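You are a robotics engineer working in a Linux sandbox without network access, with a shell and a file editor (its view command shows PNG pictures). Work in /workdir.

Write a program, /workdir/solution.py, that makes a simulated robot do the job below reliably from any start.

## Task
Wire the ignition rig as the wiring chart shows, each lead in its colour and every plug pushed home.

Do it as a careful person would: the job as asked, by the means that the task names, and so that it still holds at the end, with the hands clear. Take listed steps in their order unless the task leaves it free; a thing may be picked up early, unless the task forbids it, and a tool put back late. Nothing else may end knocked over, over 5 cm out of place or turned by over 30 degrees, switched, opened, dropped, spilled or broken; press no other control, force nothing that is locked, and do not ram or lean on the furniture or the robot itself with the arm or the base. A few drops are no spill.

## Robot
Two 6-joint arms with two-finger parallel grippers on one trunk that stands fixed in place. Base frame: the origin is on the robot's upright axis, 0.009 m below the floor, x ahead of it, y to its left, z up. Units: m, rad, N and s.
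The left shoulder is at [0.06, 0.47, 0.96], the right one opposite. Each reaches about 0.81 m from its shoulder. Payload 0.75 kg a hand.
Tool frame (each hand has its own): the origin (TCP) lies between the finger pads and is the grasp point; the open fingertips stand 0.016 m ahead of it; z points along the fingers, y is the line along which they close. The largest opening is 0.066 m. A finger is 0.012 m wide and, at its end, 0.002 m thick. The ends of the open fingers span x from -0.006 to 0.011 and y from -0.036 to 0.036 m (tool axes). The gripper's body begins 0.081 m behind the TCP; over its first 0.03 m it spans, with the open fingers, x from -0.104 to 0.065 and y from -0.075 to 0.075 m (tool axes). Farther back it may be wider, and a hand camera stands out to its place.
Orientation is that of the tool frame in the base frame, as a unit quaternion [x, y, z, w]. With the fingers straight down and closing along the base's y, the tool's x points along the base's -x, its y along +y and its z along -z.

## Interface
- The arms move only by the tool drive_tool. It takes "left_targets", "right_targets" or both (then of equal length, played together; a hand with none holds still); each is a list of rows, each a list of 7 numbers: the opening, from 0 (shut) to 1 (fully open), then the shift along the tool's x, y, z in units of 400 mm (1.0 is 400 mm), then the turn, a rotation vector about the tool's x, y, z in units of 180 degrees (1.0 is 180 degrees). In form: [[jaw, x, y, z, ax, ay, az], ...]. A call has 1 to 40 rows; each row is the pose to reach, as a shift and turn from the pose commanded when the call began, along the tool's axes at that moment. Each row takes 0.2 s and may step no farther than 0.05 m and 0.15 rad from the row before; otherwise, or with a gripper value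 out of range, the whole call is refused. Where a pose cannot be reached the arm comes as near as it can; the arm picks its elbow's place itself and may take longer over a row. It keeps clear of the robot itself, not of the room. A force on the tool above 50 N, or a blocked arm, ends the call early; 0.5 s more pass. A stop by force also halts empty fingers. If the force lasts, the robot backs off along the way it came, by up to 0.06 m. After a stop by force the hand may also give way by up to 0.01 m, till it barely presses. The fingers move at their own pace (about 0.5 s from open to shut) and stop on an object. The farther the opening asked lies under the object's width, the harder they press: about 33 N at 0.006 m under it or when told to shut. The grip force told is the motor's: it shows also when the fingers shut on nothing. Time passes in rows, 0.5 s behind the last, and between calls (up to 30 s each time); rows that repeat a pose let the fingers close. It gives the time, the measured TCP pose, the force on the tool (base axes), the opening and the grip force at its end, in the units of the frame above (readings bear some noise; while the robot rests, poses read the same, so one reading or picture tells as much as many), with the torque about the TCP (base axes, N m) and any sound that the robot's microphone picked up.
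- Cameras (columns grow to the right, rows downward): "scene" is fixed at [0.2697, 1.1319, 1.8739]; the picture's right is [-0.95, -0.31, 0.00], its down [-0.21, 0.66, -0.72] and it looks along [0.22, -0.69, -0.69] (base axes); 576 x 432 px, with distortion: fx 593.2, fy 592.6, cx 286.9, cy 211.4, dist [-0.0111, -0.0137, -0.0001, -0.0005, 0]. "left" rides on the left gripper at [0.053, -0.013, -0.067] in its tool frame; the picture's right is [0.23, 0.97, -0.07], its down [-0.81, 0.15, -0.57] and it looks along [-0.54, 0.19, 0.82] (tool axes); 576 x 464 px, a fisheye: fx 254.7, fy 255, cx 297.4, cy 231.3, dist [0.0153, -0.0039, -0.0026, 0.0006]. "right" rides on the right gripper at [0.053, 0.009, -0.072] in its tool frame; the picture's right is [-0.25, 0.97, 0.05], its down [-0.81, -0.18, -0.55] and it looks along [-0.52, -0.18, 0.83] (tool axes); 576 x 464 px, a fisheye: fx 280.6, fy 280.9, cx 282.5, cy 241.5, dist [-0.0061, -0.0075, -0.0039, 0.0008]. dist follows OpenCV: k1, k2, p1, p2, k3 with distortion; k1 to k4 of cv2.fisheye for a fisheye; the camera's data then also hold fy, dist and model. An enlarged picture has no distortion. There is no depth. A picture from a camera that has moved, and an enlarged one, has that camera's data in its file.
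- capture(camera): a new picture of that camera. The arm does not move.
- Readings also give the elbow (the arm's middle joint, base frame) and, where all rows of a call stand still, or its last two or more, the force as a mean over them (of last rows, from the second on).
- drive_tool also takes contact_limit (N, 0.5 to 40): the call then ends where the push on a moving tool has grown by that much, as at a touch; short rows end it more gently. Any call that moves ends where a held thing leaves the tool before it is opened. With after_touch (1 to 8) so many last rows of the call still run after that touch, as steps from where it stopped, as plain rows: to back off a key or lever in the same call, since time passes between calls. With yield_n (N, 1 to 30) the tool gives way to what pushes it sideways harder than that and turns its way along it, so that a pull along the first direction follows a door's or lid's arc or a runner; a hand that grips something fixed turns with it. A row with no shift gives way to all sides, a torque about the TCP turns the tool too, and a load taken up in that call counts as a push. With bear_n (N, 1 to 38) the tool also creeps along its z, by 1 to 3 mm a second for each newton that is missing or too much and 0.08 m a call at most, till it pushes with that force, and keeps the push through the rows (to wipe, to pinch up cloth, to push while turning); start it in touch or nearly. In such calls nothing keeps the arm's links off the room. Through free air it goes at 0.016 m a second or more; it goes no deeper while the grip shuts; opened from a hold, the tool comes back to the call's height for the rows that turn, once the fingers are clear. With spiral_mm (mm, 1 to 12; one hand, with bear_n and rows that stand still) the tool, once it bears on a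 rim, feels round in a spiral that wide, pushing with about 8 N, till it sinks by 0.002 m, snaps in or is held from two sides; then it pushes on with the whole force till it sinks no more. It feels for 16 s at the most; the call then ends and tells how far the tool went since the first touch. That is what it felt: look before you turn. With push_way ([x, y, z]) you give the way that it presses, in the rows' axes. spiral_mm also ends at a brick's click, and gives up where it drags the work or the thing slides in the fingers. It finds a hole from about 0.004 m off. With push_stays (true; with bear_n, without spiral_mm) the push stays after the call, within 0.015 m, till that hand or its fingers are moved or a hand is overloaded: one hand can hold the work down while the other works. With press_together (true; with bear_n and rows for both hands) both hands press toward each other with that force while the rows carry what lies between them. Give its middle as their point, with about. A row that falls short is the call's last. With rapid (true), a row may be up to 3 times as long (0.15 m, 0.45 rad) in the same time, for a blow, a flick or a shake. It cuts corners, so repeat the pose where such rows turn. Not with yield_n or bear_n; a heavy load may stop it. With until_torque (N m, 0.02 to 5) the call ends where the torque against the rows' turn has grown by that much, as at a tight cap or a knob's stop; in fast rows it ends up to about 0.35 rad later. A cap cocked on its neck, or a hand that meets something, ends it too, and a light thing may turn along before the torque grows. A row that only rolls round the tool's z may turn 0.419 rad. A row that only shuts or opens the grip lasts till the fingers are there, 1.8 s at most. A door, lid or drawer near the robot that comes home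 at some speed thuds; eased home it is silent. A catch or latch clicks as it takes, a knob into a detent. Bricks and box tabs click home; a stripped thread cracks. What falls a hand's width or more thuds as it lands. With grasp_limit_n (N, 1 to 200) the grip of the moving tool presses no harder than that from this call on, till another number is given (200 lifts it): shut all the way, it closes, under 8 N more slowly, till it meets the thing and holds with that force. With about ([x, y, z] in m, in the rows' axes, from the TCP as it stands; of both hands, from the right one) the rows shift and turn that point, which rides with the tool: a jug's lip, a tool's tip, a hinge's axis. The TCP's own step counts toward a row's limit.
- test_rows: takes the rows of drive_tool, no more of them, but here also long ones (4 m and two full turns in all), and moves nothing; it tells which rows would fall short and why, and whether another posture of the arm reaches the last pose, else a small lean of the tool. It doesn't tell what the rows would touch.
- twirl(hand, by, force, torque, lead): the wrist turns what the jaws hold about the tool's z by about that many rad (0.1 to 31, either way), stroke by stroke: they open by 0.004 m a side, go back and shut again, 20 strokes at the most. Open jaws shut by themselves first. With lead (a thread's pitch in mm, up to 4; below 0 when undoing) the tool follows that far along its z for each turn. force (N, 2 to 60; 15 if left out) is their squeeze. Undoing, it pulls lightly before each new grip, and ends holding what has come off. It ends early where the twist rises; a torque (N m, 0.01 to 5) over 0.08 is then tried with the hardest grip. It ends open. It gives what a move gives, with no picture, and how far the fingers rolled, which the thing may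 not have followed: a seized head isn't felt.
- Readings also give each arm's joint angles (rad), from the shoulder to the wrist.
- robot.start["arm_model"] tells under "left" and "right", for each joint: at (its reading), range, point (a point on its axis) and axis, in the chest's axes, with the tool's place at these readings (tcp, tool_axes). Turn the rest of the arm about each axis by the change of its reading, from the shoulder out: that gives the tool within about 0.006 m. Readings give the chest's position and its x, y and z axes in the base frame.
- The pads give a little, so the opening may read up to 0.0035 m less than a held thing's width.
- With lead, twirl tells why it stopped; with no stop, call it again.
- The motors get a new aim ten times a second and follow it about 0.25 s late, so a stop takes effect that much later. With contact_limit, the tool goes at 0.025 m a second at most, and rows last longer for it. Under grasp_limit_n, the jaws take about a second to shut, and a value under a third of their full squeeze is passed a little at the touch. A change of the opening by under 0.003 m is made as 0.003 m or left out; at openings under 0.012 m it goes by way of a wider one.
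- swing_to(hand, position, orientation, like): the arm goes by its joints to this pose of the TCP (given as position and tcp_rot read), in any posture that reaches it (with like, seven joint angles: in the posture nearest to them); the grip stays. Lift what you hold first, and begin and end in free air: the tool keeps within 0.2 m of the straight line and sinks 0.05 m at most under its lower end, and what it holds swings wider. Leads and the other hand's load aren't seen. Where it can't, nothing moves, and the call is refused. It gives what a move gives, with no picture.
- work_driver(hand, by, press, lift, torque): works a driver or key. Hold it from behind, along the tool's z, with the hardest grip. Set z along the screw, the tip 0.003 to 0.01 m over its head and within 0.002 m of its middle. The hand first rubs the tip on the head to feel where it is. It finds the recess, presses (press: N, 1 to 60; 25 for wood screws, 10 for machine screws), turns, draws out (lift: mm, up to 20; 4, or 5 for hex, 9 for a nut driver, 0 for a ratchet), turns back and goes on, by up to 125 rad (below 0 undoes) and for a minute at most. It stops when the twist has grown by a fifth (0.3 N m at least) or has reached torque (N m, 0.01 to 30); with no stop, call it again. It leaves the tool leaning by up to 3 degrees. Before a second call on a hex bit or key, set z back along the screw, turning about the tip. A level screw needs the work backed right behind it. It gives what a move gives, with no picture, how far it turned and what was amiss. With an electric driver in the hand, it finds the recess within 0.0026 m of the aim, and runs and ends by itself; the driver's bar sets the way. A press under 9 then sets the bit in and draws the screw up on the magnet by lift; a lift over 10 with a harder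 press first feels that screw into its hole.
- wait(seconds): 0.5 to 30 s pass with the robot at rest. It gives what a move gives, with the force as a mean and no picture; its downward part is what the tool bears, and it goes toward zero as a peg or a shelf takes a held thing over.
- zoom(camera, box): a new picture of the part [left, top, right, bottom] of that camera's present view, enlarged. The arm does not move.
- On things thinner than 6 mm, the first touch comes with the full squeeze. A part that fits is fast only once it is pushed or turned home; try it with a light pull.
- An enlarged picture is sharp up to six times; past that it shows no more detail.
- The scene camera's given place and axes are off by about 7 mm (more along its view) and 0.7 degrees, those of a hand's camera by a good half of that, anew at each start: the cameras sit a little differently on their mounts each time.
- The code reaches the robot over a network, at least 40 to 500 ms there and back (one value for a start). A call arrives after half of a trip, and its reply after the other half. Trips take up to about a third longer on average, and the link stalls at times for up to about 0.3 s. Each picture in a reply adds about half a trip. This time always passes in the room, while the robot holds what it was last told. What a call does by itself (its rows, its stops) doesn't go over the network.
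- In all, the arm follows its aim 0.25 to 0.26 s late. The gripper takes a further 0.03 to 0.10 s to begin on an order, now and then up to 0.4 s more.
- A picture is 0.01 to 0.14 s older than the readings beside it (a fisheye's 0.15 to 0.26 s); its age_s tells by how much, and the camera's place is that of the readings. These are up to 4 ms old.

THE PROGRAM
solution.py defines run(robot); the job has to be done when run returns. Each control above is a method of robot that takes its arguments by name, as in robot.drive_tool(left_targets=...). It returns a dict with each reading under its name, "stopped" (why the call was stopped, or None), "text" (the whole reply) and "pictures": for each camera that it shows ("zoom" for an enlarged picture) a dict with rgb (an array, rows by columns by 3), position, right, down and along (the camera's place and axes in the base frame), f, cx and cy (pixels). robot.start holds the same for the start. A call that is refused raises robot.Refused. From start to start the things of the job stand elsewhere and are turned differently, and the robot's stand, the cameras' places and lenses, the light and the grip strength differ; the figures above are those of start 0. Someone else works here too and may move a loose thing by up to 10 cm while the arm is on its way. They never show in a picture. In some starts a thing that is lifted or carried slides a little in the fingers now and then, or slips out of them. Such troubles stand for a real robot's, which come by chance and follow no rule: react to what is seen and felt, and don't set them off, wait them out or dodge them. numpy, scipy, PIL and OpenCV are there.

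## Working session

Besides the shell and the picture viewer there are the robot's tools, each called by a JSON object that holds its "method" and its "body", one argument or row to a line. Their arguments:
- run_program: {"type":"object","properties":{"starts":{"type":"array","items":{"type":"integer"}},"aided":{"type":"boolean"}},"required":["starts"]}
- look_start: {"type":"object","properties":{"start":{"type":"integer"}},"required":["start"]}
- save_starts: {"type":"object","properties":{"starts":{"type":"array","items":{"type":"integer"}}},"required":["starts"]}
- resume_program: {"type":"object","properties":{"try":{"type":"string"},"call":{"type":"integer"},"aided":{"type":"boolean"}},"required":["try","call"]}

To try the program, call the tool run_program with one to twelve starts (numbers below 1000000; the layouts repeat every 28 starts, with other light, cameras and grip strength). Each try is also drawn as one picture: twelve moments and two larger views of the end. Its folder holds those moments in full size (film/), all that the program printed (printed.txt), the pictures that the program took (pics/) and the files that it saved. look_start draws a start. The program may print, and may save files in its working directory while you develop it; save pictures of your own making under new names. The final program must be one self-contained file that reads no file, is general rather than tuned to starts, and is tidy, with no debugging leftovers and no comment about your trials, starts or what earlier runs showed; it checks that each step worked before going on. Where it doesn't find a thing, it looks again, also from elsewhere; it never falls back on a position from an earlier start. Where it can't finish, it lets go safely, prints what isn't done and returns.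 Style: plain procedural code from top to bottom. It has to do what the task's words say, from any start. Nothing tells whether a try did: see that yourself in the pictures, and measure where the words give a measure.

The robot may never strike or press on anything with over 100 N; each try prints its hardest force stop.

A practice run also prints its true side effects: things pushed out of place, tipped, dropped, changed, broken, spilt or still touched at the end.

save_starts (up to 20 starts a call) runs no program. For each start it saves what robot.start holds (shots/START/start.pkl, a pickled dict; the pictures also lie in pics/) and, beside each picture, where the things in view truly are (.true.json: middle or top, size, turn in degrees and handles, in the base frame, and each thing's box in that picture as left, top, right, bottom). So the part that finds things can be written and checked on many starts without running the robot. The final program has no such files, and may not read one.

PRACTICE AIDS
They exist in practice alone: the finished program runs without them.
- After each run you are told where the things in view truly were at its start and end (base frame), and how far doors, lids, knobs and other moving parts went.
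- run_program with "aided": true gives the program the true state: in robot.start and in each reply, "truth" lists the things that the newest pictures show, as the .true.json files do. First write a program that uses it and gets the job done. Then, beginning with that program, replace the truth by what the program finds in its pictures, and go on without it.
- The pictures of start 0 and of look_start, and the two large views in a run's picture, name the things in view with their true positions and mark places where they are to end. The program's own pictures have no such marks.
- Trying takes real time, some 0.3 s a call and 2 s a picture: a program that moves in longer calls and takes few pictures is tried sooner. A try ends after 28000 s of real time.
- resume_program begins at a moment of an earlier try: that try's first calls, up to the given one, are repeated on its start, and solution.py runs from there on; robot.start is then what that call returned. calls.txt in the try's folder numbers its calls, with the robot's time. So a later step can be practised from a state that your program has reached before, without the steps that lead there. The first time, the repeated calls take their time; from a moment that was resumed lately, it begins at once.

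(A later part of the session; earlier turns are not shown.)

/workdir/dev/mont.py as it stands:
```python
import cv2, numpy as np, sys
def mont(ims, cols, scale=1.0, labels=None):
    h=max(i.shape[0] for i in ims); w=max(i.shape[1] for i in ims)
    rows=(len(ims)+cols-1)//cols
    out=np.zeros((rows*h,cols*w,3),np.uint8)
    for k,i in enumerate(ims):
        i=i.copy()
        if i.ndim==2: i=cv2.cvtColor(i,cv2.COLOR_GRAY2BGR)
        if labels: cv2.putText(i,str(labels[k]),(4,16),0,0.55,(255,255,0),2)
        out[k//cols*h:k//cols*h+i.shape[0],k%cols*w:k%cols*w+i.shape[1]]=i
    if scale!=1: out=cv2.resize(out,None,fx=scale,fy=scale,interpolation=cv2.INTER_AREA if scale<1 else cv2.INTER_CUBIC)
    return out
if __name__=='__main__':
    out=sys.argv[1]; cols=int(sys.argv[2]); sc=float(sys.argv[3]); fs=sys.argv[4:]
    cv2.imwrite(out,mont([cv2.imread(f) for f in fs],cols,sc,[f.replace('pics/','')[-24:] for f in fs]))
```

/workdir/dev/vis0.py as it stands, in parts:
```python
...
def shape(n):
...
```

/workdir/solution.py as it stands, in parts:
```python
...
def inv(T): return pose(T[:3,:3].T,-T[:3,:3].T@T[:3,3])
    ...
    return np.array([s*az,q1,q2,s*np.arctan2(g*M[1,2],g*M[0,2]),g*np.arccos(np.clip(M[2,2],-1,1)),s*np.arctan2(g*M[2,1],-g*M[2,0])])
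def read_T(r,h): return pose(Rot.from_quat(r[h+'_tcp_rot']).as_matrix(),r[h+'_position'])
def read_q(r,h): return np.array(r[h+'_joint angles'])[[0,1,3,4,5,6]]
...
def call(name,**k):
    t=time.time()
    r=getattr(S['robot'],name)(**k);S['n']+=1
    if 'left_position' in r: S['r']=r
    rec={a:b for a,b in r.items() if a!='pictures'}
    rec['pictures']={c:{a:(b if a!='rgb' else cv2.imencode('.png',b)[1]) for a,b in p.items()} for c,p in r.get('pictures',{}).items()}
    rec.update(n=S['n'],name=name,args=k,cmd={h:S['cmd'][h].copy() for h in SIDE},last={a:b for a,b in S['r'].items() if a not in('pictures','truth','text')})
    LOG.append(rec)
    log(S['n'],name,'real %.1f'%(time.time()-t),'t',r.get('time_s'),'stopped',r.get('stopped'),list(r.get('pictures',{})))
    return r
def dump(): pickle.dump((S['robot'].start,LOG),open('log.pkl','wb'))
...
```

```bash
cd /workdir; mkdir -p src; cat > src/10_head.py <<'E'
"""Wire the ignition rig as its chart shows.

The rig is found with the hand cameras and serves as the target on which both arms are calibrated.
Each lead is lifted by one plug, the other hand takes the plug that hangs down, and both plugs are
then steered into their sockets by sight and pushed home.
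"""
import cv2
import numpy as np
from scipy.spatial.transform import Rotation

HANDS = ("left", "right")
OTHER = {"left": "right", "right": "left"}
SIDE = {"left": 1.0, "right": -1.0}
UP = np.array([0.0, 0.0, 1.0])

job = {}   # what is known of the rig and of the work done so far
arms = {}  # for each hand: its joints, its last command, its calibration and what it holds


class Trouble(Exception):
    """A step did not work."""


# ---------------------------------------------------------------- geometry

def unit(v):
    v = np.asarray(v, float)
    return v / np.maximum(np.linalg.norm(v, axis=-1, keepdims=True), 1e-12)


def length(v):
    return np.linalg.norm(v, axis=-1)


def angle_between(a, b):
    return np.arccos(np.clip(np.sum(unit(a) * unit(b), axis=-1), -1, 1))


def about(axis, angle):
    """Rotation matrices about x, y or z (0, 1 or 2)."""
    angle = np.asarray(angle, float)
    i, j = (axis + 1) % 3, (axis + 2) % 3
    R = np.zeros(angle.shape + (3, 3))
    R[..., axis, axis] = 1
    R[..., i, i] = R[..., j, j] = np.cos(angle)
    R[..., j, i] = np.sin(angle)
    R[..., i, j] = -np.sin(angle)
    return R


def rotation(vector):
    return Rotation.from_rotvec(vector).as_matrix()


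def turn_of(R):
    return Rotation.from_matrix(R).as_rotvec()


def turn_onto(a, b):
    """The least rotation that takes direction a to direction b."""
    return rotation(unit(np.cross(a, b)) * angle_between(a, b))


def axes(z, x):
    """Rotation matrices with this z axis and the x axis as near to x as it can be."""
    z = unit(z)
    y = unit(np.cross(z, x))
    return np.stack(np.broadcast_arrays(np.cross(y, z), y, z), axis=-1)


def pose(R, p):
    T = np.zeros(np.broadcast_shapes(np.shape(R)[:-2], np.shape(p)[:-1]) + (4, 4))
    T[..., :3, :3] = R
    T[..., :3, 3] = p
    T[..., 3, 3] = 1
    return T


def shifted(T, by):
    return pose(T[..., :3, :3], T[..., :3, 3] + by)


def nudged(T, d):
    """The pose T moved by the shift d[:3] and the turn d[3:] in its own axes."""
    return T @ pose(rotation(d[..., 3:]), d[..., :3])


def gap(A, B):
    """The nudge that takes pose A to pose B."""
    D = np.linalg.inv(A) @ B
    turn = turn_of(D[..., :3, :3].reshape(-1, 3, 3)).reshape(D.shape[:-2] + (3,))
    return np.concatenate([D[..., :3, 3], turn], axis=-1)


def placed(T, points):
    """Points given in the frame or frames T."""
    points = np.asarray(points, float)
    if points.ndim == 1:
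        return T[..., :3, :3] @ points + T[..., :3, 3]
    return points @ np.swapaxes(T[..., :3, :3], -1, -2) + T[..., None, :3, 3]


def heading(angle):
    return about(2, angle)[..., 0]


def slopes(function, x, step):
    """A function's value and its derivatives by each part of x."""
    value = function(x)
    return value, np.stack([(function(x + d) - value) / step for d in np.eye(len(x)) * step], axis=-1)


E
cat > src/20_arm.py <<'E'
# ---------------------------------------------------------------- the arms' kinematics

UPPER_ARM, FOREARM, HAND_LENGTH, ARM_BEND = 0.30584, 0.3, 0.19975, 0.19596
JOINTS = [0, 1, 3, 4, 5, 6]  # the readings' third joint is fixed


def chain(hand, q):
    """Elbow, wrist and tool pose at the joint angles q."""
    q = np.asarray(q, float)
    spin = -SIDE[hand]
    waist = about(2, spin * q[..., 0])
    elbow = arms[hand]["shoulder"] + (waist @ about(1, q[..., 1] + ARM_BEND))[..., 2] * UPPER_ARM
    fore = waist @ about(1, q[..., 1] + q[..., 2])
    wrist = elbow + fore[..., 2] * FOREARM
    R = fore @ about(2, spin * q[..., 3]) @ about(1, q[..., 4]) @ about(2, spin * q[..., 5])
    return elbow, wrist, pose(R, wrist + R[..., 2] * HAND_LENGTH)


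def lean_of(hand, errors):
    """How the whole arm leans about its shoulder."""
    R = rotation([errors[6], errors[7], 0])
    return pose(R, arms[hand]["shoulder"] - R @ arms[hand]["shoulder"])


def tool_pose(hand, q=None, errors=None):
    """Where the tool truly is at the joint readings q."""
    q = arms[hand]["q"] if q is None else q
    errors = arms[hand]["errors"] if errors is None else errors
    return lean_of(hand, errors) @ chain(hand, q + errors[:6])[2]


def mount_of(hand, errors=None):
    """The camera's true pose in the tool frame."""
    errors = arms[hand]["errors"] if errors is None else errors
    return nudged(arms[hand]["mount"], errors[8:])


def reach_for(hand, target, end):
    """The first three true joint angles that bring a point of the forearm's frame to the target."""
    target = target - arms[hand]["shoulder"]
    out = np.sqrt(np.maximum(target[..., 0] ** 2 + target[..., 1] ** 2 - end[..., 1] ** 2, 1e-4))
    waist = np.arctan2(target[..., 1], target[..., 0]) - np.arctan2(end[..., 1], out)
    link = np.hypot(end[..., 0], end[..., 2])
    far = np.minimum(np.hypot(out, target[..., 2]), UPPER_ARM + link - 0.002)
    slope = np.arctan2(out, target[..., 2])
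    upper = slope - np.arccos(np.clip((UPPER_ARM ** 2 + far ** 2 - link ** 2) / (2 * UPPER_ARM * far), -1, 1))
    fore = slope + np.arccos(np.clip((link ** 2 + far ** 2 - UPPER_ARM ** 2) / (2 * link * far), -1, 1))
    fore = fore - np.arctan2(end[..., 0], end[..., 2])
    return np.stack([-SIDE[hand] * waist, upper - ARM_BEND, fore - upper + ARM_BEND], axis=-1)


def joints_for(hand, T):
    """The joint readings at which the tool truly has the pose T."""
    errors = arms[hand]["errors"]
    spin = -SIDE[hand]
    T = np.linalg.inv(lean_of(hand, errors)) @ T
    q = reach_for(hand, T[..., :3, 3] - HAND_LENGTH * T[..., :3, 2], UP * FOREARM)
    M = np.swapaxes(about(2, spin * q[..., 0]) @ about(1, q[..., 1] + q[..., 2]), -1, -2) @ T[..., :3, :3]
    wrist = np.stack([spin * np.arctan2(M[..., 1, 2], M[..., 0, 2]), np.arccos(np.clip(M[..., 2, 2], -1, 1)),
                      spin * np.arctan2(M[..., 2, 1], -M[..., 2, 0])], axis=-1)
    return np.concatenate([q, wrist], axis=-1) - errors[:6]


def ease_of(hand, q):
    """How far (rad) a posture is from the joints' limits, a stretched arm and a straight wrist."""
    low, high = arms[hand]["range"].T
    ease = np.minimum(q - low, high - q).min(axis=-1) - 0.08
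    return np.minimum(ease, np.minimum(q[..., 4] - 0.25, q[..., 2] - 0.5))


def way_between(hand, q0, q1, share):
    """Postures at these shares of the way: the TCP goes straight while the wrist's joints turn evenly."""
    errors = arms[hand]["errors"]
    share = np.asarray(share)[:, None]
    q = q0 + (q1 - q0) * share + errors[:6]
    start, end = chain(hand, np.array([q0, q1]) + errors[:6])[2][:, :3, 3]
    tcp = UP * FOREARM + (about(2, -SIDE[hand] * q[:, 3]) @ about(1, q[:, 4]))[..., 2] * HAND_LENGTH
    q[:, :3] = reach_for(hand, start + (end - start) * share, tcp)
    return np.clip(q - errors[:6], *(arms[hand]["range"] + [0.05, -0.05]).T)


def joint_effects(hand, q):
    """The tool's shift and turn in base axes for each joint's turn (6 by 6)."""
    T = tool_pose(hand, q)
    local = gap(T, tool_pose(hand, q + np.eye(6) * 1e-5)).T / 1e-5
    return np.vstack([T[:3, :3] @ local[:3], T[:3, :3] @ local[3:]])


def sag_and_friction(hand, q):
    """How far (rad) each command has to lead its joint against the arm's weight and against friction."""
    elbow, wrist, T = chain(hand, q)
    out = heading(-SIDE[hand] * q[0])
    palm = wrist + T[:3, :3] @ [-0.012, 0, 0.09]
    fore = 0.38 * elbow + 0.62 * wrist
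    on_elbow = (7.2 * (fore - elbow) + 7.8 * (palm - elbow)) @ out
    on_shoulder = on_elbow + 20.5 * (elbow - arms[hand]["shoulder"]) @ out
    on_roll = SIDE[hand] * 7.8 * unit(wrist - elbow) @ np.cross(palm - wrist, UP)
    sag = np.array([0, -2.7 * on_shoulder, -3.0 * on_elbow, -13 * on_roll, 0, 0])
    friction = np.array([4, 1.55 * abs(on_shoulder), 2.3 * abs(on_elbow), 3.5, 1.5, 4.5])
    return sag / 1000, friction / 1000


# ---------------------------------------------------------------- moving

JAW_SPAN = 0.066


def read_pose(reply, hand):
    return pose(Rotation.from_quat(reply[hand + "_tcp_rot"]).as_matrix(), reply[hand + "_position"])


def take_readings(reply):
    """Keep a reply's readings; the joint angles are sharpened with the tool's pose."""
    weights = 1 / np.array([0.00012] * 3 + [0.0015] * 3)
    for hand in HANDS:
        q = np.array(reply[hand + "_joint angles"])[JOINTS]
        T = chain(hand, q)[2]
        J = gap(T, chain(hand, q + np.eye(6) * 1e-5)[2]).T / 1e-5 * weights[:, None]
        q += np.linalg.solve(J.T @ J + np.eye(6) / 0.0007 ** 2, J.T @ (gap(T, read_pose(reply, hand)) * weights))
        arms[hand].update(q=q, opening=reply[hand + "_opening"], force=np.array(reply[hand + "_wrist_force"]))
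    return reply


def wait(seconds):
    return take_readings(job["robot"].wait(seconds=seconds))


def swing(hand, q):
    """Send the arm to a posture by an absolute order, so that its command is known from here on."""
    T = chain(hand, q)[2]
    take_readings(job["robot"].swing_to(
        hand=hand, position=T[:3, 3].tolist(), orientation=Rotation.from_matrix(T[:3, :3]).as_quat().tolist(),
        like=np.insert(q, 2, 0).tolist()))
    arms[hand].update(command=q, going=np.zeros(6))


def send(commands, **options):
    """Play lists of joint commands, for one hand or both, as rows."""
    rows = {}
    for hand, postures in commands.items():
        arm = arms[hand]
        steps = gap(chain(hand, arm["command"])[2], chain(hand, postures)[2]) / ([0.4] * 3 + [np.pi] * 3)
        rows[hand + "_targets"] = [[min(arm["jaw"] / JAW_SPAN, 1.0), *step] for step in steps.tolist()]
    reply = take_readings(job["robot"].drive_tool(**rows, **options))
    for hand, postures in commands.items():
        arms[hand]["command"] = np.array(postures[-1])
    if reply["stopped"]:
        for hand in commands:
            swing(hand, arms[hand]["q"] + sag_and_friction(hand, arms[hand]["q"])[0])
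        raise Trouble("the arm was stopped: %s" % reply["stopped"])
    return reply


def led(hand, way):
    """The commands under which the soft joints follow a way."""
    arm = arms[hand]
    commands = []
    for before, q in zip([arm["q"], *way], way):
        arm["going"] = np.clip(arm["going"] + (q - before) / 0.0008, -1, 1)
        sag, friction = sag_and_friction(hand, q)
        commands.append(q + sag + friction * arm["going"] + arm["trim"])
    return commands


def move(goals, pace=1.0):
    """Take one hand or both to these postures, starting and ending gently."""
    starts = {hand: arms[hand]["q"] for hand in goals}
    count = 1
    for hand, goal in goals.items():
        T = chain(hand, way_between(hand, starts[hand], goal, np.linspace(0, 1, 21)))[2]
        steps = gap(T[:-1], T[1:]) * 20
        need = max(length(steps[:, :3]).max() / 0.022, length(steps[:, 3:]).max() / 0.075) / pace
        count = max(count, int(np.ceil(max(need, 2 * np.sqrt(need)))))
    legs = int(np.ceil(count / 40))
    t = np.linspace(0, 1, int(np.ceil(count / legs)) + 1)[1:]
    for leg in range(legs):
        share = (leg + t * t * (3 - 2 * t)) / legs
        send({hand: led(hand, way_between(hand, starts[hand], goal, share)) for hand, goal in goals.items()})
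    for hand, goal in goals.items():
        arm = arms[hand]
        arm["trim"] = np.clip(arm["trim"] * (0.5 if count > 8 else 1) + 0.5 * (goal - arm["q"]), -0.012, 0.012)


def move_to(hand, T, within=None, pace=1.0):
    """Take the tool to a pose; with a tolerance, correct until the readings are that near."""
    q = joints_for(hand, T)
    if ease_of(hand, q) < -0.06:
        raise Trouble("a pose is out of the %s arm's reach" % hand)
    for _ in range(5):
        move({hand: q}, pace)
        if within is None or length(tool_pose(hand)[:3, 3] - T[:3, 3]) < within:
            break


def set_jaw(hand, opening, **options):
    arms[hand]["jaw"] = opening
    send({hand: [arms[hand]["command"]] * 2}, **options)


E
cat > src/30_pictures.py <<'E'
# ---------------------------------------------------------------- pictures

def given_pose(picture):
    R = np.stack([picture["right"], picture["down"], picture["along"]], axis=1)
    return pose(Rotation.from_matrix(R).as_matrix(), picture["position"])


def look(hand, target, spread):
    """An undistorted picture toward a point; spread is the tangent of half the picture's angle."""
    lens = arms[hand]["lens"]
    camera = tool_pose(hand) @ mount_of(hand)
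    ahead = placed(np.linalg.inv(camera), target)
    middle = ahead[:2] / max(ahead[2], 0.5 * length(ahead))
    size = np.array(lens["rgb"].shape[1::-1])
    half = np.full(2, spread * 0.7)
    centre = unit(middle) * np.arctan(length(middle))
    for _ in range(20):  # the box in the fisheye whose corners span the wanted square
        corners = centre + half * np.array([[-1, -1], [-1, 1], [1, -1], [1, 1]])
        flat = unit(corners) * np.tan(np.minimum(length(corners), 1.2))[:, None]
        half = half * (2 * spread / np.ptp(flat, axis=0)) ** 0.4
        centre = centre + 0.25 * (middle - (flat.min(axis=0) + flat.max(axis=0)) / 2)
    low = np.clip((centre - half) * lens["f"] + [lens["cx"], lens["cy"]], 0, size - 40)
    high = np.clip((centre + half) * lens["f"] + [lens["cx"], lens["cy"]], low + 40, size)
    picture = job["robot"].zoom(camera=hand, box=[int(v) for v in (*low, *high)])["pictures"]["zoom"]
    return prepared(dict(rgb=picture["rgb"], f=picture["f"], centre=np.array([picture["cx"], picture["cy"]]) - 0.3,
                         pose=camera, hand=hand, q=arms[hand]["q"]))


def prepared(view):
    """Add the smoothed picture and its edge field (edge strength times the doubled edge angle)."""
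    view["smooth"] = cv2.GaussianBlur(view["rgb"].astype(np.float32), (0, 0), 0.7)
    gx, gy = (cv2.Sobel(view["smooth"], -1, *order, scale=0.125) for order in ((1, 0), (0, 1)))
    xx, yy, xy = (gx * gx).sum(axis=2), (gy * gy).sum(axis=2), (gx * gy).sum(axis=2)
    strength = np.sqrt(xx + yy)
    view["field"] = np.dstack([xx - yy, 2 * xy]) / (strength * (strength + 12) + 1e-6)[..., None]
    return view


def pixels(view, points, camera=None):
    local = placed(np.linalg.inv(view["pose"] if camera is None else camera), points)
    return local[..., :2] / np.maximum(local[..., 2:], 1e-3) * view["f"] + view["centre"]


def inside(view, uv, margin=2):
    return np.all((uv > margin) & (uv < np.array(view["rgb"].shape[1::-1]) - 1 - margin), axis=-1)


def sample(image, uv, border=cv2.BORDER_REPLICATE):
    return cv2.remap(image, np.clip(uv, -3e4, 3e4).astype(np.float32), None, cv2.INTER_LINEAR, borderMode=border)


def outline(view, points, tangents):
    """The pixels of points on an edge and the edge's normals in the picture."""
    uv = pixels(view, points)
    along = unit(pixels(view, points + tangents * 1e-5) - uv)
    return uv, along[:, ::-1] * [1, -1]


def outline_scores(view, uv, normals, reach):
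    """How well an outline meets edges for each shift up to reach (columns, rows)."""
    ru, rv = reach
    field = cv2.copyMakeBorder(view["field"], rv, rv, ru, ru, cv2.BORDER_CONSTANT)
    scores = np.zeros((2 * rv + 1, 2 * ru + 1), np.float32)
    for (u, v), (a, b) in zip(np.rint(uv).astype(int), normals.astype(np.float32)):
        part = field[v:v + 2 * rv + 1, u:u + 2 * ru + 1]
        scores += part[..., 0] * (a * a - b * b) + part[..., 1] * (2 * a * b)
    return scores / len(uv)


def peaks(scores, least, count, apart=5):
    """Columns and rows of the highest local maxima."""
    rows, columns = np.nonzero((scores >= cv2.dilate(scores, np.ones((apart, apart)))) & (scores > least))
    best = np.argsort(-scores[rows, columns])[:count]
    return np.stack([columns[best], rows[best]], axis=1)


def edges_near(view, uv, normals, reach):
    """The offset along each normal to the strongest edge within reach, and that edge's strength."""
    t = np.arange(-reach - 1, reach + 1.01, 0.5)
    profile = cv2.remap(view["smooth"], (uv[:, None] + normals[:, None] * t[:, None]).astype(np.float32), None,
                        cv2.INTER_CUBIC, borderMode=cv2.BORDER_REPLICATE)
    slope = length(profile[:, 2:] - profile[:, :-2])
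    at = slope[:, 1:-1].argmax(axis=1) + 1
    before, top, after = (slope[np.arange(len(uv)), at + k] for k in (-1, 0, 1))
    between = np.clip(0.5 * (before - after) / np.minimum(before - 2 * top + after, -1e-3), -1, 1)
    return t[at + 1] + between * 0.5, top * (top >= np.maximum(before, after))


def outline_shift(view, uv, normals):
    """The small shift that lays a closed outline on its edges, and how well it then fits."""
    shift = np.zeros(3)
    A = np.column_stack([normals, np.ones(len(uv))])
    for reach, slack in ((2, 1.5), (1.5, 0.7), (1.5, 0.4)):
        offset, strength = edges_near(view, uv + shift[:2] + normals * shift[2], normals, reach)
        weight = np.minimum(strength / 12, 1) / np.hypot(1, offset / slack)
        B = A.T * weight ** 2
        shift += np.linalg.solve(B @ A + np.eye(3) * 0.1, B @ offset)
    return shift[:2], weight.mean()


E
cat > src/40_rig.py <<'E'
# ---------------------------------------------------------------- the rig
# The rig's frame lies on the bench under the middle of the row of cylinders, with x away from the
# distributor and y toward cylinder 1. Its measures are those of a rig of size 1.

SOCKETS = {name: np.array(place) / 1000 for name, place in {
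    "cylinder 1": (0, 132, 108), "cylinder 2": (0, 44, 108), "cylinder 3": (0, -44, 108),
    "cylinder 4": (0, -132, 108), "far left tower": (-126.4, -24.1, 132), "far right tower": (-126.4, -68.1, 132),
    "near left tower": (-170.4, -24.1, 132), "near right tower": (-170.4, -68.1, 132),
    "centre tower": (-148.4, -46.1, 138.1), "coil tower": (-136.2, 71.6, 142.2), "coil plus": (-162.8, 94.1, 133),
    "coil minus": (-162.8, 49.1, 133), "feed": (-148.3, 158.6, 88), "points": (-148.3, -117.7, 88)}.items()}
HOLES = {"long": 0.0063, "short": 0.0043, "bullet": 0.003}


def plug_for(socket):
    return "long" if "cylinder" in socket else "short" if "tower" in socket else "bullet"


def ring(radius, count=32):
    out = heading(np.arange(count) * 2 * np.pi / count)
    return out * radius, np.cross(UP, out)


def polygon(corners, count):
    sides = np.roll(corners, -1, axis=0) - corners
    share = (np.arange(count)[:, None] + 1) / (count + 1)
    return (corners[:, None] + sides[:, None] * share).reshape(-1, 3), np.repeat(unit(sides), count, axis=0)


def oblong(a, b):
    return polygon(np.array([[a, b, 0], [-a, b, 0], [-a, -b, 0], [a, -b, 0]]), 8)


# Flat marks by which the rig is seen: name, middle, outline and how exact (m) each is.
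MARKS = [(name, place, ring(HOLES[plug_for(name)]), 0.0001) for name, place in SOCKETS.items()]
MARKS += [("label", (0, 0.1627 - 0.088 * k, 0.104), oblong(0.0131, 0.0101), 0.0001) for k in range(4)]
MARKS += [("label", (-0.1463, -0.0123, 0.1136), oblong(0.0068, 0.0054), 0.0001),
          ("label", (-0.181, 0.1586, 0.0726), oblong(0.0071, 0.0202), 0.0001)]
MARKS += [("bolt", (x, y, 0.0227), polygon(ring(0.006, 6)[0], 4), 0.0007) for x in (-0.0744, -0.2003)
          for y in (-0.1903, 0.1903)]
MARKS += [("bolt", (x, 0.082 * k, 0.1144), polygon(ring(0.005, 6)[0], 4), 0.0007) for x in (-0.046, 0.046)
          for k in range(-2, 3)]

JOINT_PLAY = np.array([0.014, 0.002, 0.002, 0.004, 0.004, 0.004])
ERROR_SPREAD = np.array([0.02] * 3 + [0.06] * 3 + [0.005] * 2 + [0.004] * 3 + [0.007] * 3)
RIG_SPREAD = np.array([0.02, 0.02, 0.015, 0.05, 0.05])


def rig_frame(rig=None):
    x, y, z, yaw, size = job["rig"] if rig is None else rig
    return pose(about(2, yaw) * size, [x, y, z])


def on_rig(points):
    return placed(rig_frame(), points)


def bench():
    return job["rig"][2]


def size():
    return job["rig"][4]


def camera_spread(view):
    """The covariance of a calibrated camera's pose."""
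    hand, q = view["hand"], view["q"]
    J = gap(tool_pose(hand, q) @ mount_of(hand), tool_pose(hand, q + np.diag(JOINT_PLAY) * 0.01) @ mount_of(hand))
    return J.T @ J * 1e4 + np.diag([0.0007] * 3 + [0.001] * 3) ** 2


def find_marks(view, spread):
    """Candidates for the marks in view: place, pixel, score, exactness (px) and the mark's number."""
    found = []
    for number, (name, middle, (points, tangents), exact) in enumerate(MARKS):
        place = on_rig(middle)
        sight = place - view["pose"][:3, 3]
        if name in job["plugged"] or unit(sight)[2] > -0.2 or unit(sight) @ view["pose"][:3, 2] < 0.3:
            continue
        uv, normals = outline(view, on_rig(points + middle), tangents @ rig_frame()[:3, :3].T)
        if not inside(view, uv).all() or np.ptp(uv, axis=0).max() < 7:
            continue
        pixel, J = slopes(lambda d: pixels(view, place, nudged(view["pose"], d)), np.zeros(6), 1e-5)
        reach = np.clip(2.5 * np.sqrt(np.diag(J @ spread @ J.T)) + 3, 0, 150).astype(int)
        scores = outline_scores(view, uv, normals, reach)
        for peak in peaks(scores, 0.25, 3 if reach.max() > 8 else 1):
            shift, fit = outline_shift(view, uv + peak - reach, normals)
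            if fit > 0.45:
                found.append((place, pixel + peak - reach + shift, scores[peak[1], peak[0]],
                              np.hypot(0.3, exact * view["f"] / length(sight)), number))
    return [np.array(column) for column in zip(*found)]


def agreeing_marks(misses, J, scores, exact, numbers, spread):
    """The best set of candidates that one camera pose explains, gathered greedily from several seeds."""
    best, best_gain = [], 0
    noise = np.eye(2) * exact[:, None, None] ** 2
    for seed in np.argsort(-scores)[:12]:
        d, P, chosen, total = np.zeros(6), spread, [], 0
        while True:
            S = J @ P @ np.swapaxes(J, 1, 2) + noise
            miss = misses - J @ d
            unlikely = np.einsum("ni,nij,nj->n", miss, np.linalg.inv(S), miss)
            gain = 16 * scores - 0.5 * unlikely - 0.5 * np.log(np.linalg.det(S))
            gain[np.isin(numbers, numbers[chosen]) | (unlikely > 12)] = -99
            k = gain.argmax() if chosen else seed
            if chosen and gain[k] < 0:
                break
            K = P @ J[k].T @ np.linalg.inv(S[k])
            d, P, total = d + K @ miss[k], P - K @ J[k] @ P, total + gain[k]
            chosen.append(k)
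        if total > best_gain:
            best, best_gain = chosen, total
    return best


def locate(view, spread=None):
    """Correct a view's camera pose by the rig's marks; gives the names of the marks that were used."""
    spread = camera_spread(view) if spread is None else spread
    start, search = view["pose"], spread
    for slack in (2.5, 0.5):
        candidates = find_marks(view, search)
        if candidates:
            places, uv, scores, exact, numbers = candidates
            expected, J = slopes(lambda d: pixels(view, places, nudged(view["pose"], d)), np.zeros(6), 1e-5)
            chosen = agreeing_marks(uv - expected, J, scores, exact + slack, numbers, search)
        if not candidates or not chosen:
            view["pose"] = start
            return []
        d = gap(start, view["pose"])
        for _ in range(5):
            expected, J = slopes(lambda d: pixels(view, places[chosen], nudged(start, d)), d, 1e-5)
            miss = uv[chosen] - expected
            weight = 1 / (exact[chosen] ** 2 + np.minimum(length(miss), 6) ** 2 / 3)
            sureness = np.einsum("n,nia,nib->ab", weight, J, J)
            search = np.linalg.inv(sureness + np.linalg.inv(spread))
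            d = d + search @ (np.einsum("n,nia,ni->a", weight, J, miss) - np.linalg.solve(spread, d))
        view.update(pose=nudged(start, d), sureness=sureness)
        search = np.linalg.inv(sureness / 25 + np.linalg.inv(spread))
    return [MARKS[k][0] for k in numbers[chosen]]


def spot_rig(view):
    """The rig's rough place and turn, from its two blue covers."""
    cell = 0.004
    X, Y = np.meshgrid(np.arange(0.25, 0.95, cell), np.arange(-0.5, 0.5, cell), indexing="ij")
    colour = sample(view["smooth"], pixels(view, np.dstack([X, Y, X * 0 + bench() + 0.105])), cv2.BORDER_CONSTANT)
    blue = np.clip((colour[..., 2] - colour[..., 0]) / (colour.sum(axis=2) + 60), -0.02, 0.15)
    u, v = np.mgrid[-60:61, -60:61] * cell
    found = []
    for yaw in np.radians(np.arange(-60, 61, 2)):
        x, y = np.abs(u * np.cos(yaw) + v * np.sin(yaw)), np.abs(v * np.cos(yaw) - u * np.sin(yaw))
        covers, around = (x > 0.03) & (x < 0.06) & (y < 0.167), (x < 0.09) & (y < 0.2)
        scores = cv2.filter2D(blue, -1, (covers - around * covers.sum() / around.sum()).astype(np.float32))
        found.append((scores.max(), X.flat[scores.argmax()], Y.flat[scores.argmax()], yaw))
    _, x, y, yaw = max(found)
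    return np.array([x, y, bench(), yaw, 1.0])


def camera_on_rig(hand, q, unknowns):
    """The camera's pose in the frame of a rig of size 1, for the unknowns of the calibration."""
    errors = unknowns[5:19] if hand == "left" else unknowns[19:]
    T = np.linalg.inv(rig_frame(unknowns[:5])) @ tool_pose(hand, q, errors) @ mount_of(hand, errors)
    return pose(T[..., :3, :3] * unknowns[4], T[..., :3, 3])


def calibrate(view):
    """Add a view of the rig to the fit of the rig's place and size and of both arms' errors."""
    hand = view["hand"]
    x = np.concatenate([job["rig"], arms["left"]["errors"], arms["right"]["errors"]])
    expected, before = camera_on_rig(hand, view["q"], x), view["pose"]
    _, J = slopes(lambda x: gap(expected, camera_on_rig(hand, view["q"], x)), x, 1e-6)
    if len(locate(view, camera_spread(view) + 1.5 * J @ job["doubt"] @ J.T)) < 10:
        return False
    noise = camera_spread(view) / 4 + np.linalg.inv(view["sureness"])
    job["sightings"].append((hand, view["q"], nudged(expected, gap(before, view["pose"]) / ([size()] * 3 + [1] * 3)),
                             np.linalg.inv(np.linalg.cholesky(noise))))
    groups = [(h, *map(np.array, zip(*[s[1:] for s in job["sightings"] if s[0] == h])))
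              for h in HANDS if any(s[0] == h for s in job["sightings"])]

    def misses(x):
        return np.concatenate([np.einsum("nij,nj->ni", W, gap(seen, camera_on_rig(h, q, x)))
                               for h, q, seen, W in groups])

    prior = 1 / np.concatenate([RIG_SPREAD, ERROR_SPREAD, ERROR_SPREAD]) ** 2
    for round_ in range(4):
        miss, J = slopes(misses, x, 1e-6)
        weight = 1 / (1 + (length(miss) / 4) ** 2 * (round_ > 0))
        job["doubt"] = np.linalg.inv(np.einsum("n,nia,nib->ab", weight, J, J) + np.diag(prior))
        x = x - job["doubt"] @ (np.einsum("n,nia,ni->a", weight, J, miss) + prior * (x - np.pad(job["spotted"], (0, 28))))
    job["rig"], arms["left"]["errors"], arms["right"]["errors"] = x[:5], x[5:19], x[19:]
    return True


E
cat > src/60_setup.py <<'E'
# ---------------------------------------------------------------- getting ready

def gaze(hand, eye, target, back):
    """The tool pose whose camera stands at eye and sees the target past the fingertips."""
    R = axes(np.asarray(target) - eye, back) @ about(1, 0.2)
    return pose(R, eye - R @ mount_of(hand)[:3, 3])


def rest_posture(hand):
    return joints_for(hand, pose(axes(-UP, [-1, 0, 0]), [0.33, 0.42 * SIDE[hand], 1.1]))


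def begin(robot):
    """Take over both arms from where they start."""
    start = robot.start
    job.clear()
    job.update(robot=robot, rig=np.array([0.55, 0, 0.74, 0, 1]), plugged={}, sightings=[], chart=None,
               doubt=np.diag(np.concatenate([RIG_SPREAD, ERROR_SPREAD, ERROR_SPREAD]) ** 2))
    for hand in HANDS:
        model, lens = start["arm_model"][hand], start["pictures"][hand]
        arms[hand] = dict(shoulder=np.round(np.add(start["chest position"], model["point"][1]), 3), lens=lens,
                          range=np.array(model["range"])[JOINTS], errors=np.zeros(14), trim=np.zeros(6),
                          jaw=JAW_SPAN, holds=None)
    take_readings(start)
    for hand in HANDS:
        arms[hand]["mount"] = np.linalg.inv(tool_pose(hand)) @ given_pose(arms[hand]["lens"])
    for hand in HANDS:
        swing(hand, rest_posture(hand))


def find_rig():
    """Look over the bench, from several places if need be, until the rig is recognised."""
    for hand, eye in (("left", (0.33, 0.1, 1.17)), ("right", (0.33, -0.1, 1.17)), ("left", (0.42, 0.25, 1.2)),
                      ("right", (0.42, -0.25, 1.2))):
        target = np.array([0.52, eye[1] / 3, 0.85])
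        move({OTHER[hand]: rest_posture(OTHER[hand])})
        move_to(hand, gaze(hand, np.array(eye), target, [-1, 0, 0]))
        view = look(hand, target, 1.0)
        job["rig"] = job["spotted"] = spot_rig(view)
        if calibrate(view):
            return
    raise Trouble("the rig was not found")


def calibrate_arm(hand):
    """Look at the rig with the wrist turned in many ways."""
    s = SIDE[hand]
    move({OTHER[hand]: rest_posture(OTHER[hand])})
    good = 0
    for x, y, z, back in ((0.3, 0.05, 1.08, 2.2), (0.22, 0.15, 1.02, 3.3), (0.32, 0.3, 1.05, 3.2),
                          (0.45, 0.33, 1.1, 1.6), (0.53, 0.2, 1.12, 0.9), (0.45, 0.1, 1.14, 0.4),
                          (0.4, 0.1, 1.12, 2.0), (0.36, 0.1, 1.1, 4.0), (0.27, 0.2, 1.12, 2.6),
                          (0.4, 0.25, 1.15, 2.4), (0.25, 0.0, 1.1, 3.0), (0.48, 0.25, 1.15, 1.3)):
        target = on_rig([-0.09, 0.02 * s, 0.1])
        T = gaze(hand, np.array([x, y * s + target[1] / 2, z]), target, heading(back * s))
        if good < 8 and ease_of(hand, joints_for(hand, T)) > 0:
            move_to(hand, T)
            good += calibrate(look(hand, target, 0.75))
    if good < 4:
        raise Trouble("the %s arm could not be calibrated" % hand)


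E
cat > dev/dbg.py <<'E'

# ---- practice-only logging
import pickle as _pk, time as _tm, traceback as _tb
np.set_printoptions(precision=4,suppress=True,linewidth=200)
_T0=_tm.time();_N=[0,0.0,None]
def log(*a):
    with open('log.txt','a') as f: print('[%d %.0fs]'%(_N[0],_N[1]),*a,file=f)
def _rec(kind,**k):
    with open('log.pkl','ab') as f: _pk.dump(dict(kind=kind,n=_N[0],t=_N[1],**k),f)
class _Proxy:
    def __init__(s,r): s._r=r;s.start=r.start;s.Refused=r.Refused
    def __getattr__(s,name):
        def f(**k):
            r=getattr(s._r,name)(**k);_N[0]+=1;_N[1]=r.get('time_s',_N[1]);_N[2]=r.get('truth',_N[2])
            if 'time_s' in r:
                _rec('call',name=name,reply={a:b for a,b in r.items() if a not in('pictures','text')})
                extra=[l for l in r['text'].split('\n') if not l.startswith(('time_s','left_','right_','chest','left j','right j'))]
                if extra: log('TEXT',extra)
            return r
        return f
def _state():
    import copy
    return copy.deepcopy(({k:v for k,v in job.items() if k not in('robot','sightings')},{h:{k:(v if k!='lens' else {a:(b if a!='rgb' else np.zeros(b.shape[:2]+(0,))) for a,b in v.items()}) for k,v in arms[h].items()} for h in arms}))
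_look=look
def look(hand,target,spread):
    import sys
    v=_look(hand,target,spread);fr=sys._getframe(1);who=[]
    while fr and fr.f_code.co_name!='run':
        if not fr.f_code.co_name.startswith('_'): who.append(fr.f_code.co_name)
        fr=fr.f_back
    v['n']=_N[0]
    _rec('view',who=who,target=target,spread=spread,state=_state(),truth=_N[2],view={k:(x if k!='rgb' else cv2.imencode('.png',x)[1]) for k,x in v.items() if k in('rgb','f','centre','pose','hand','q','n')})
    return v
_send=send
def send(commands,**o):
    r=_send(commands,**o);_rec('send',arms={h:{k:np.copy(arms[h][k]) for k in('q','command','going','trim','force','opening')} for h in commands});return r
_run=run
def run(robot):
    try: _run(_Proxy(robot))
    except Exception: log(_tb.format_exc());raise
    finally: log('END real %.0f cpu %.0f'%(_tm.time()-_T0,_tm.process_time()));_rec('end',state=_state(),truth=_N[2])
E
cat > dev/e5.py <<'E'
def run(robot):
    begin(robot);find_rig();log(job['rig'])
    for h in HANDS:
        calibrate_arm(h);log(job['rig'],len(job['sightings']),np.degrees(arms[h]['errors'][:8]),arms[h]['errors'][8:],np.sqrt(np.diag(job['doubt']))*1000)
    T=robot.start['truth'];log(bench(),[t for t in T if 'size' in t][:2])
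    move({'right':rest_posture('right')})
    for nm in('short','long','yellow b'):
        c=[t for t in T if t['name'].startswith(nm) and t['centre'][1]>.1 and t['centre'][0]<.58]
        if not c: continue
        p=np.array(c[0]['centre']);h='left'
        for d in([0,0,.14],[-.07,0,.12],[0,.07,.12],[.03,-.04,.14]):
            q=gaze(h,p+d,p,[-1,.5,0])
            if d[2]==.14 and d[0]==0: move_to(h,shifted(q,UP*.2))
            move_to(h,q,within=.001);look(h,p,.28)
        move_to(h,shifted(q,UP*.2))
E
cat src/*.py dev/e5.py dev/dbg.py > solution.py
```

```text
(no output)
```

{"method": "run_program", "body": {
  "starts": [7],
  "aided": true
}}

```text
start 7: the program crashed; ended at 121 s after 44 calls; force stops 0; side effects: none; picture: runs/008_start7/film.png
truly, at the start (base frame, m): red plug lead middle [0.65, 0.286, 0.743]; short black plug middle [0.613, 0.187, 0.747], turned 77.0 degrees; long black plug middle [0.663, 0.174, 0.749], turned 56.0 degrees; red plug lead middle [0.643, 0.276, 0.75]; short black plug middle [0.537, 0.249, 0.747], turned -142.0 degrees; long black plug middle [0.565, 0.195, 0.749], turned -147.0 degrees; red plug lead middle [0.353, -0.392, 0.745]; short black plug middle [0.388, -0.285, 0.747], turned 157.0 degrees; long black plug middle [0.468, -0.353, 0.749], turned 106.0 degrees; red plug lead middle [0.6, -0.444, 0.744]; long black plug middle [0.535, -0.344, 0.749], turned 75.0 degrees; blue coil lead middle [0.322, -0.1, 0.744]; short black plug middle [0.346, 0.029, 0.747], turned -4.0 degrees; short black plug middle [0.28, -0.219, 0.747], turned -158.0 degrees; yellow wire middle [0.491, 0.339, 0.742]; yellow bullet plug middle [0.453, 0.251, 0.746], turned 115.0 degrees
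truly, at the end (base frame, m): red plug lead middle [0.65, 0.286, 0.743]; short black plug middle [0.613, 0.187, 0.747], turned 77.0 degrees; long black plug middle [0.663, 0.174, 0.749], turned 56.0 degrees; red plug lead middle [0.643, 0.276, 0.75]; short black plug middle [0.537, 0.249, 0.747], turned -142.0 degrees; long black plug middle [0.565, 0.195, 0.749], turned -147.0 degrees; red plug lead middle [0.353, -0.392, 0.745]; short black plug middle [0.388, -0.285, 0.747], turned 157.0 degrees; long black plug middle [0.468, -0.353, 0.749], turned 106.0 degrees; red plug lead middle [0.6, -0.444, 0.744]; short black plug middle [0.494, -0.419, 0.747], turned -174.0 degrees; long black plug middle [0.535, -0.344, 0.749], turned 75.0 degrees; blue coil lead middle [0.322, -0.1, 0.744]; short black plug middle [0.346, 0.029, 0.747], turned -4.0 degrees; short black plug middle [0.28, -0.219, 0.747], turned -158.0 degrees; yellow wire middle [0.491, 0.339, 0.742]
Traceback (most recent call last):
  File "solution.py", line 721, in run
    try: _run(_Proxy(robot))
         ~~~~^^^^^^^^^^^^^^^
  File "solution.py", line 680, in run
    if d[2]==.14 and d[0]==0: move_to(h,shifted(q,UP*.2))
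                              ~~~~~~~^^^^^^^^^^^^^^^^^^^^
  File "solution.py", line 300, in move_to
    raise Trouble("a pose is out of the %s arm's reach" % hand)
<run_path>.Trouble: a pose is out of the left arm's reach
```

```bash
cd /workdir; d=$(ls -d runs/* | tail -1); cat $d/log.txt; python3 dev/mont.py v/a.png 4 0.7 $(ls $d/pics/*zoom.png | tail -12)
```

```text
[8 16s] [ 0.5733 -0.0959  0.7318 -0.2127  0.9521]
[26 70s] [ 0.573  -0.1034  0.7408 -0.241   0.9208] 9 [ 0.0229 -0.2839 -0.048   1.5635 -2.0027 -3.5582 -0.1041  0.0189] [ 0.0016 -0.0001 -0.0047 -0.001  -0.0073 -0.004 ] [ 4.4613  3.9279  1.3475  7.6915  4.3418  7.8291  4.4806  3.2846  1.7737  1.8753  7.2437  2.4001  2.3948  0.5627  0.9852  2.0687  1.2241  3.9046  5.7971 11.1753 12.5011 16.7281 10.8415 14.4046
 15.6345  4.8956  4.9185  3.4287  3.6943  3.7937  6.9287  6.9215  6.9321]
[43 116s] [ 0.5731 -0.1032  0.7407 -0.2414  0.9214] 17 [-0.8987 -0.0853 -0.0136  0.8786  0.698   0.5301 -0.0139 -0.1396] [ 0.0019 -0.0031  0.0023 -0.0001 -0.0025 -0.002 ] [0.8151 0.6453 0.75   1.2556 3.3331 2.6375 3.8904 2.9583 1.7581 1.7977 7.1866 2.3523 2.3426 0.5339 0.7982 1.6404 1.2153 3.9028 5.7964 2.6139 2.8084 2.2036 1.4921 1.7717 7.0797 1.8265 2.0558 0.4675
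 0.6742 1.3539 1.0247 4.0481 5.6887]
[43 116s] 0.7407411491549647 [{'name': 'short black plug', 'centre': [0.613, 0.187, 0.747], 'size': [0.015, 0.015, 0.045], 'yaw': 77.0, 'tilt': 91, 'foot_top_z': [0.739, 0.755]}, {'name': 'long black plug', 'centre': [0.663, 0.174, 0.749], 'size': [0.02, 0.02, 0.056], 'yaw': 56.0, 'tilt': 90, 'foot_top_z': [0.739, 0.759]}]
[44 121s] Traceback (most recent call last):
  File "solution.py", line 721, in run
    try: _run(_Proxy(robot))
         ~~~~^^^^^^^^^^^^^^^
  File "solution.py", line 680, in run
    if d[2]==.14 and d[0]==0: move_to(h,shifted(q,UP*.2))
                              ~~~~~~~^^^^^^^^^^^^^^^^^^^^
  File "solution.py", line 300, in move_to
    raise Trouble("a pose is out of the %s arm's reach" % hand)
<run_path>.Trouble: a pose is out of the left arm's reach

[44 121s] END real 90 cpu 4
```

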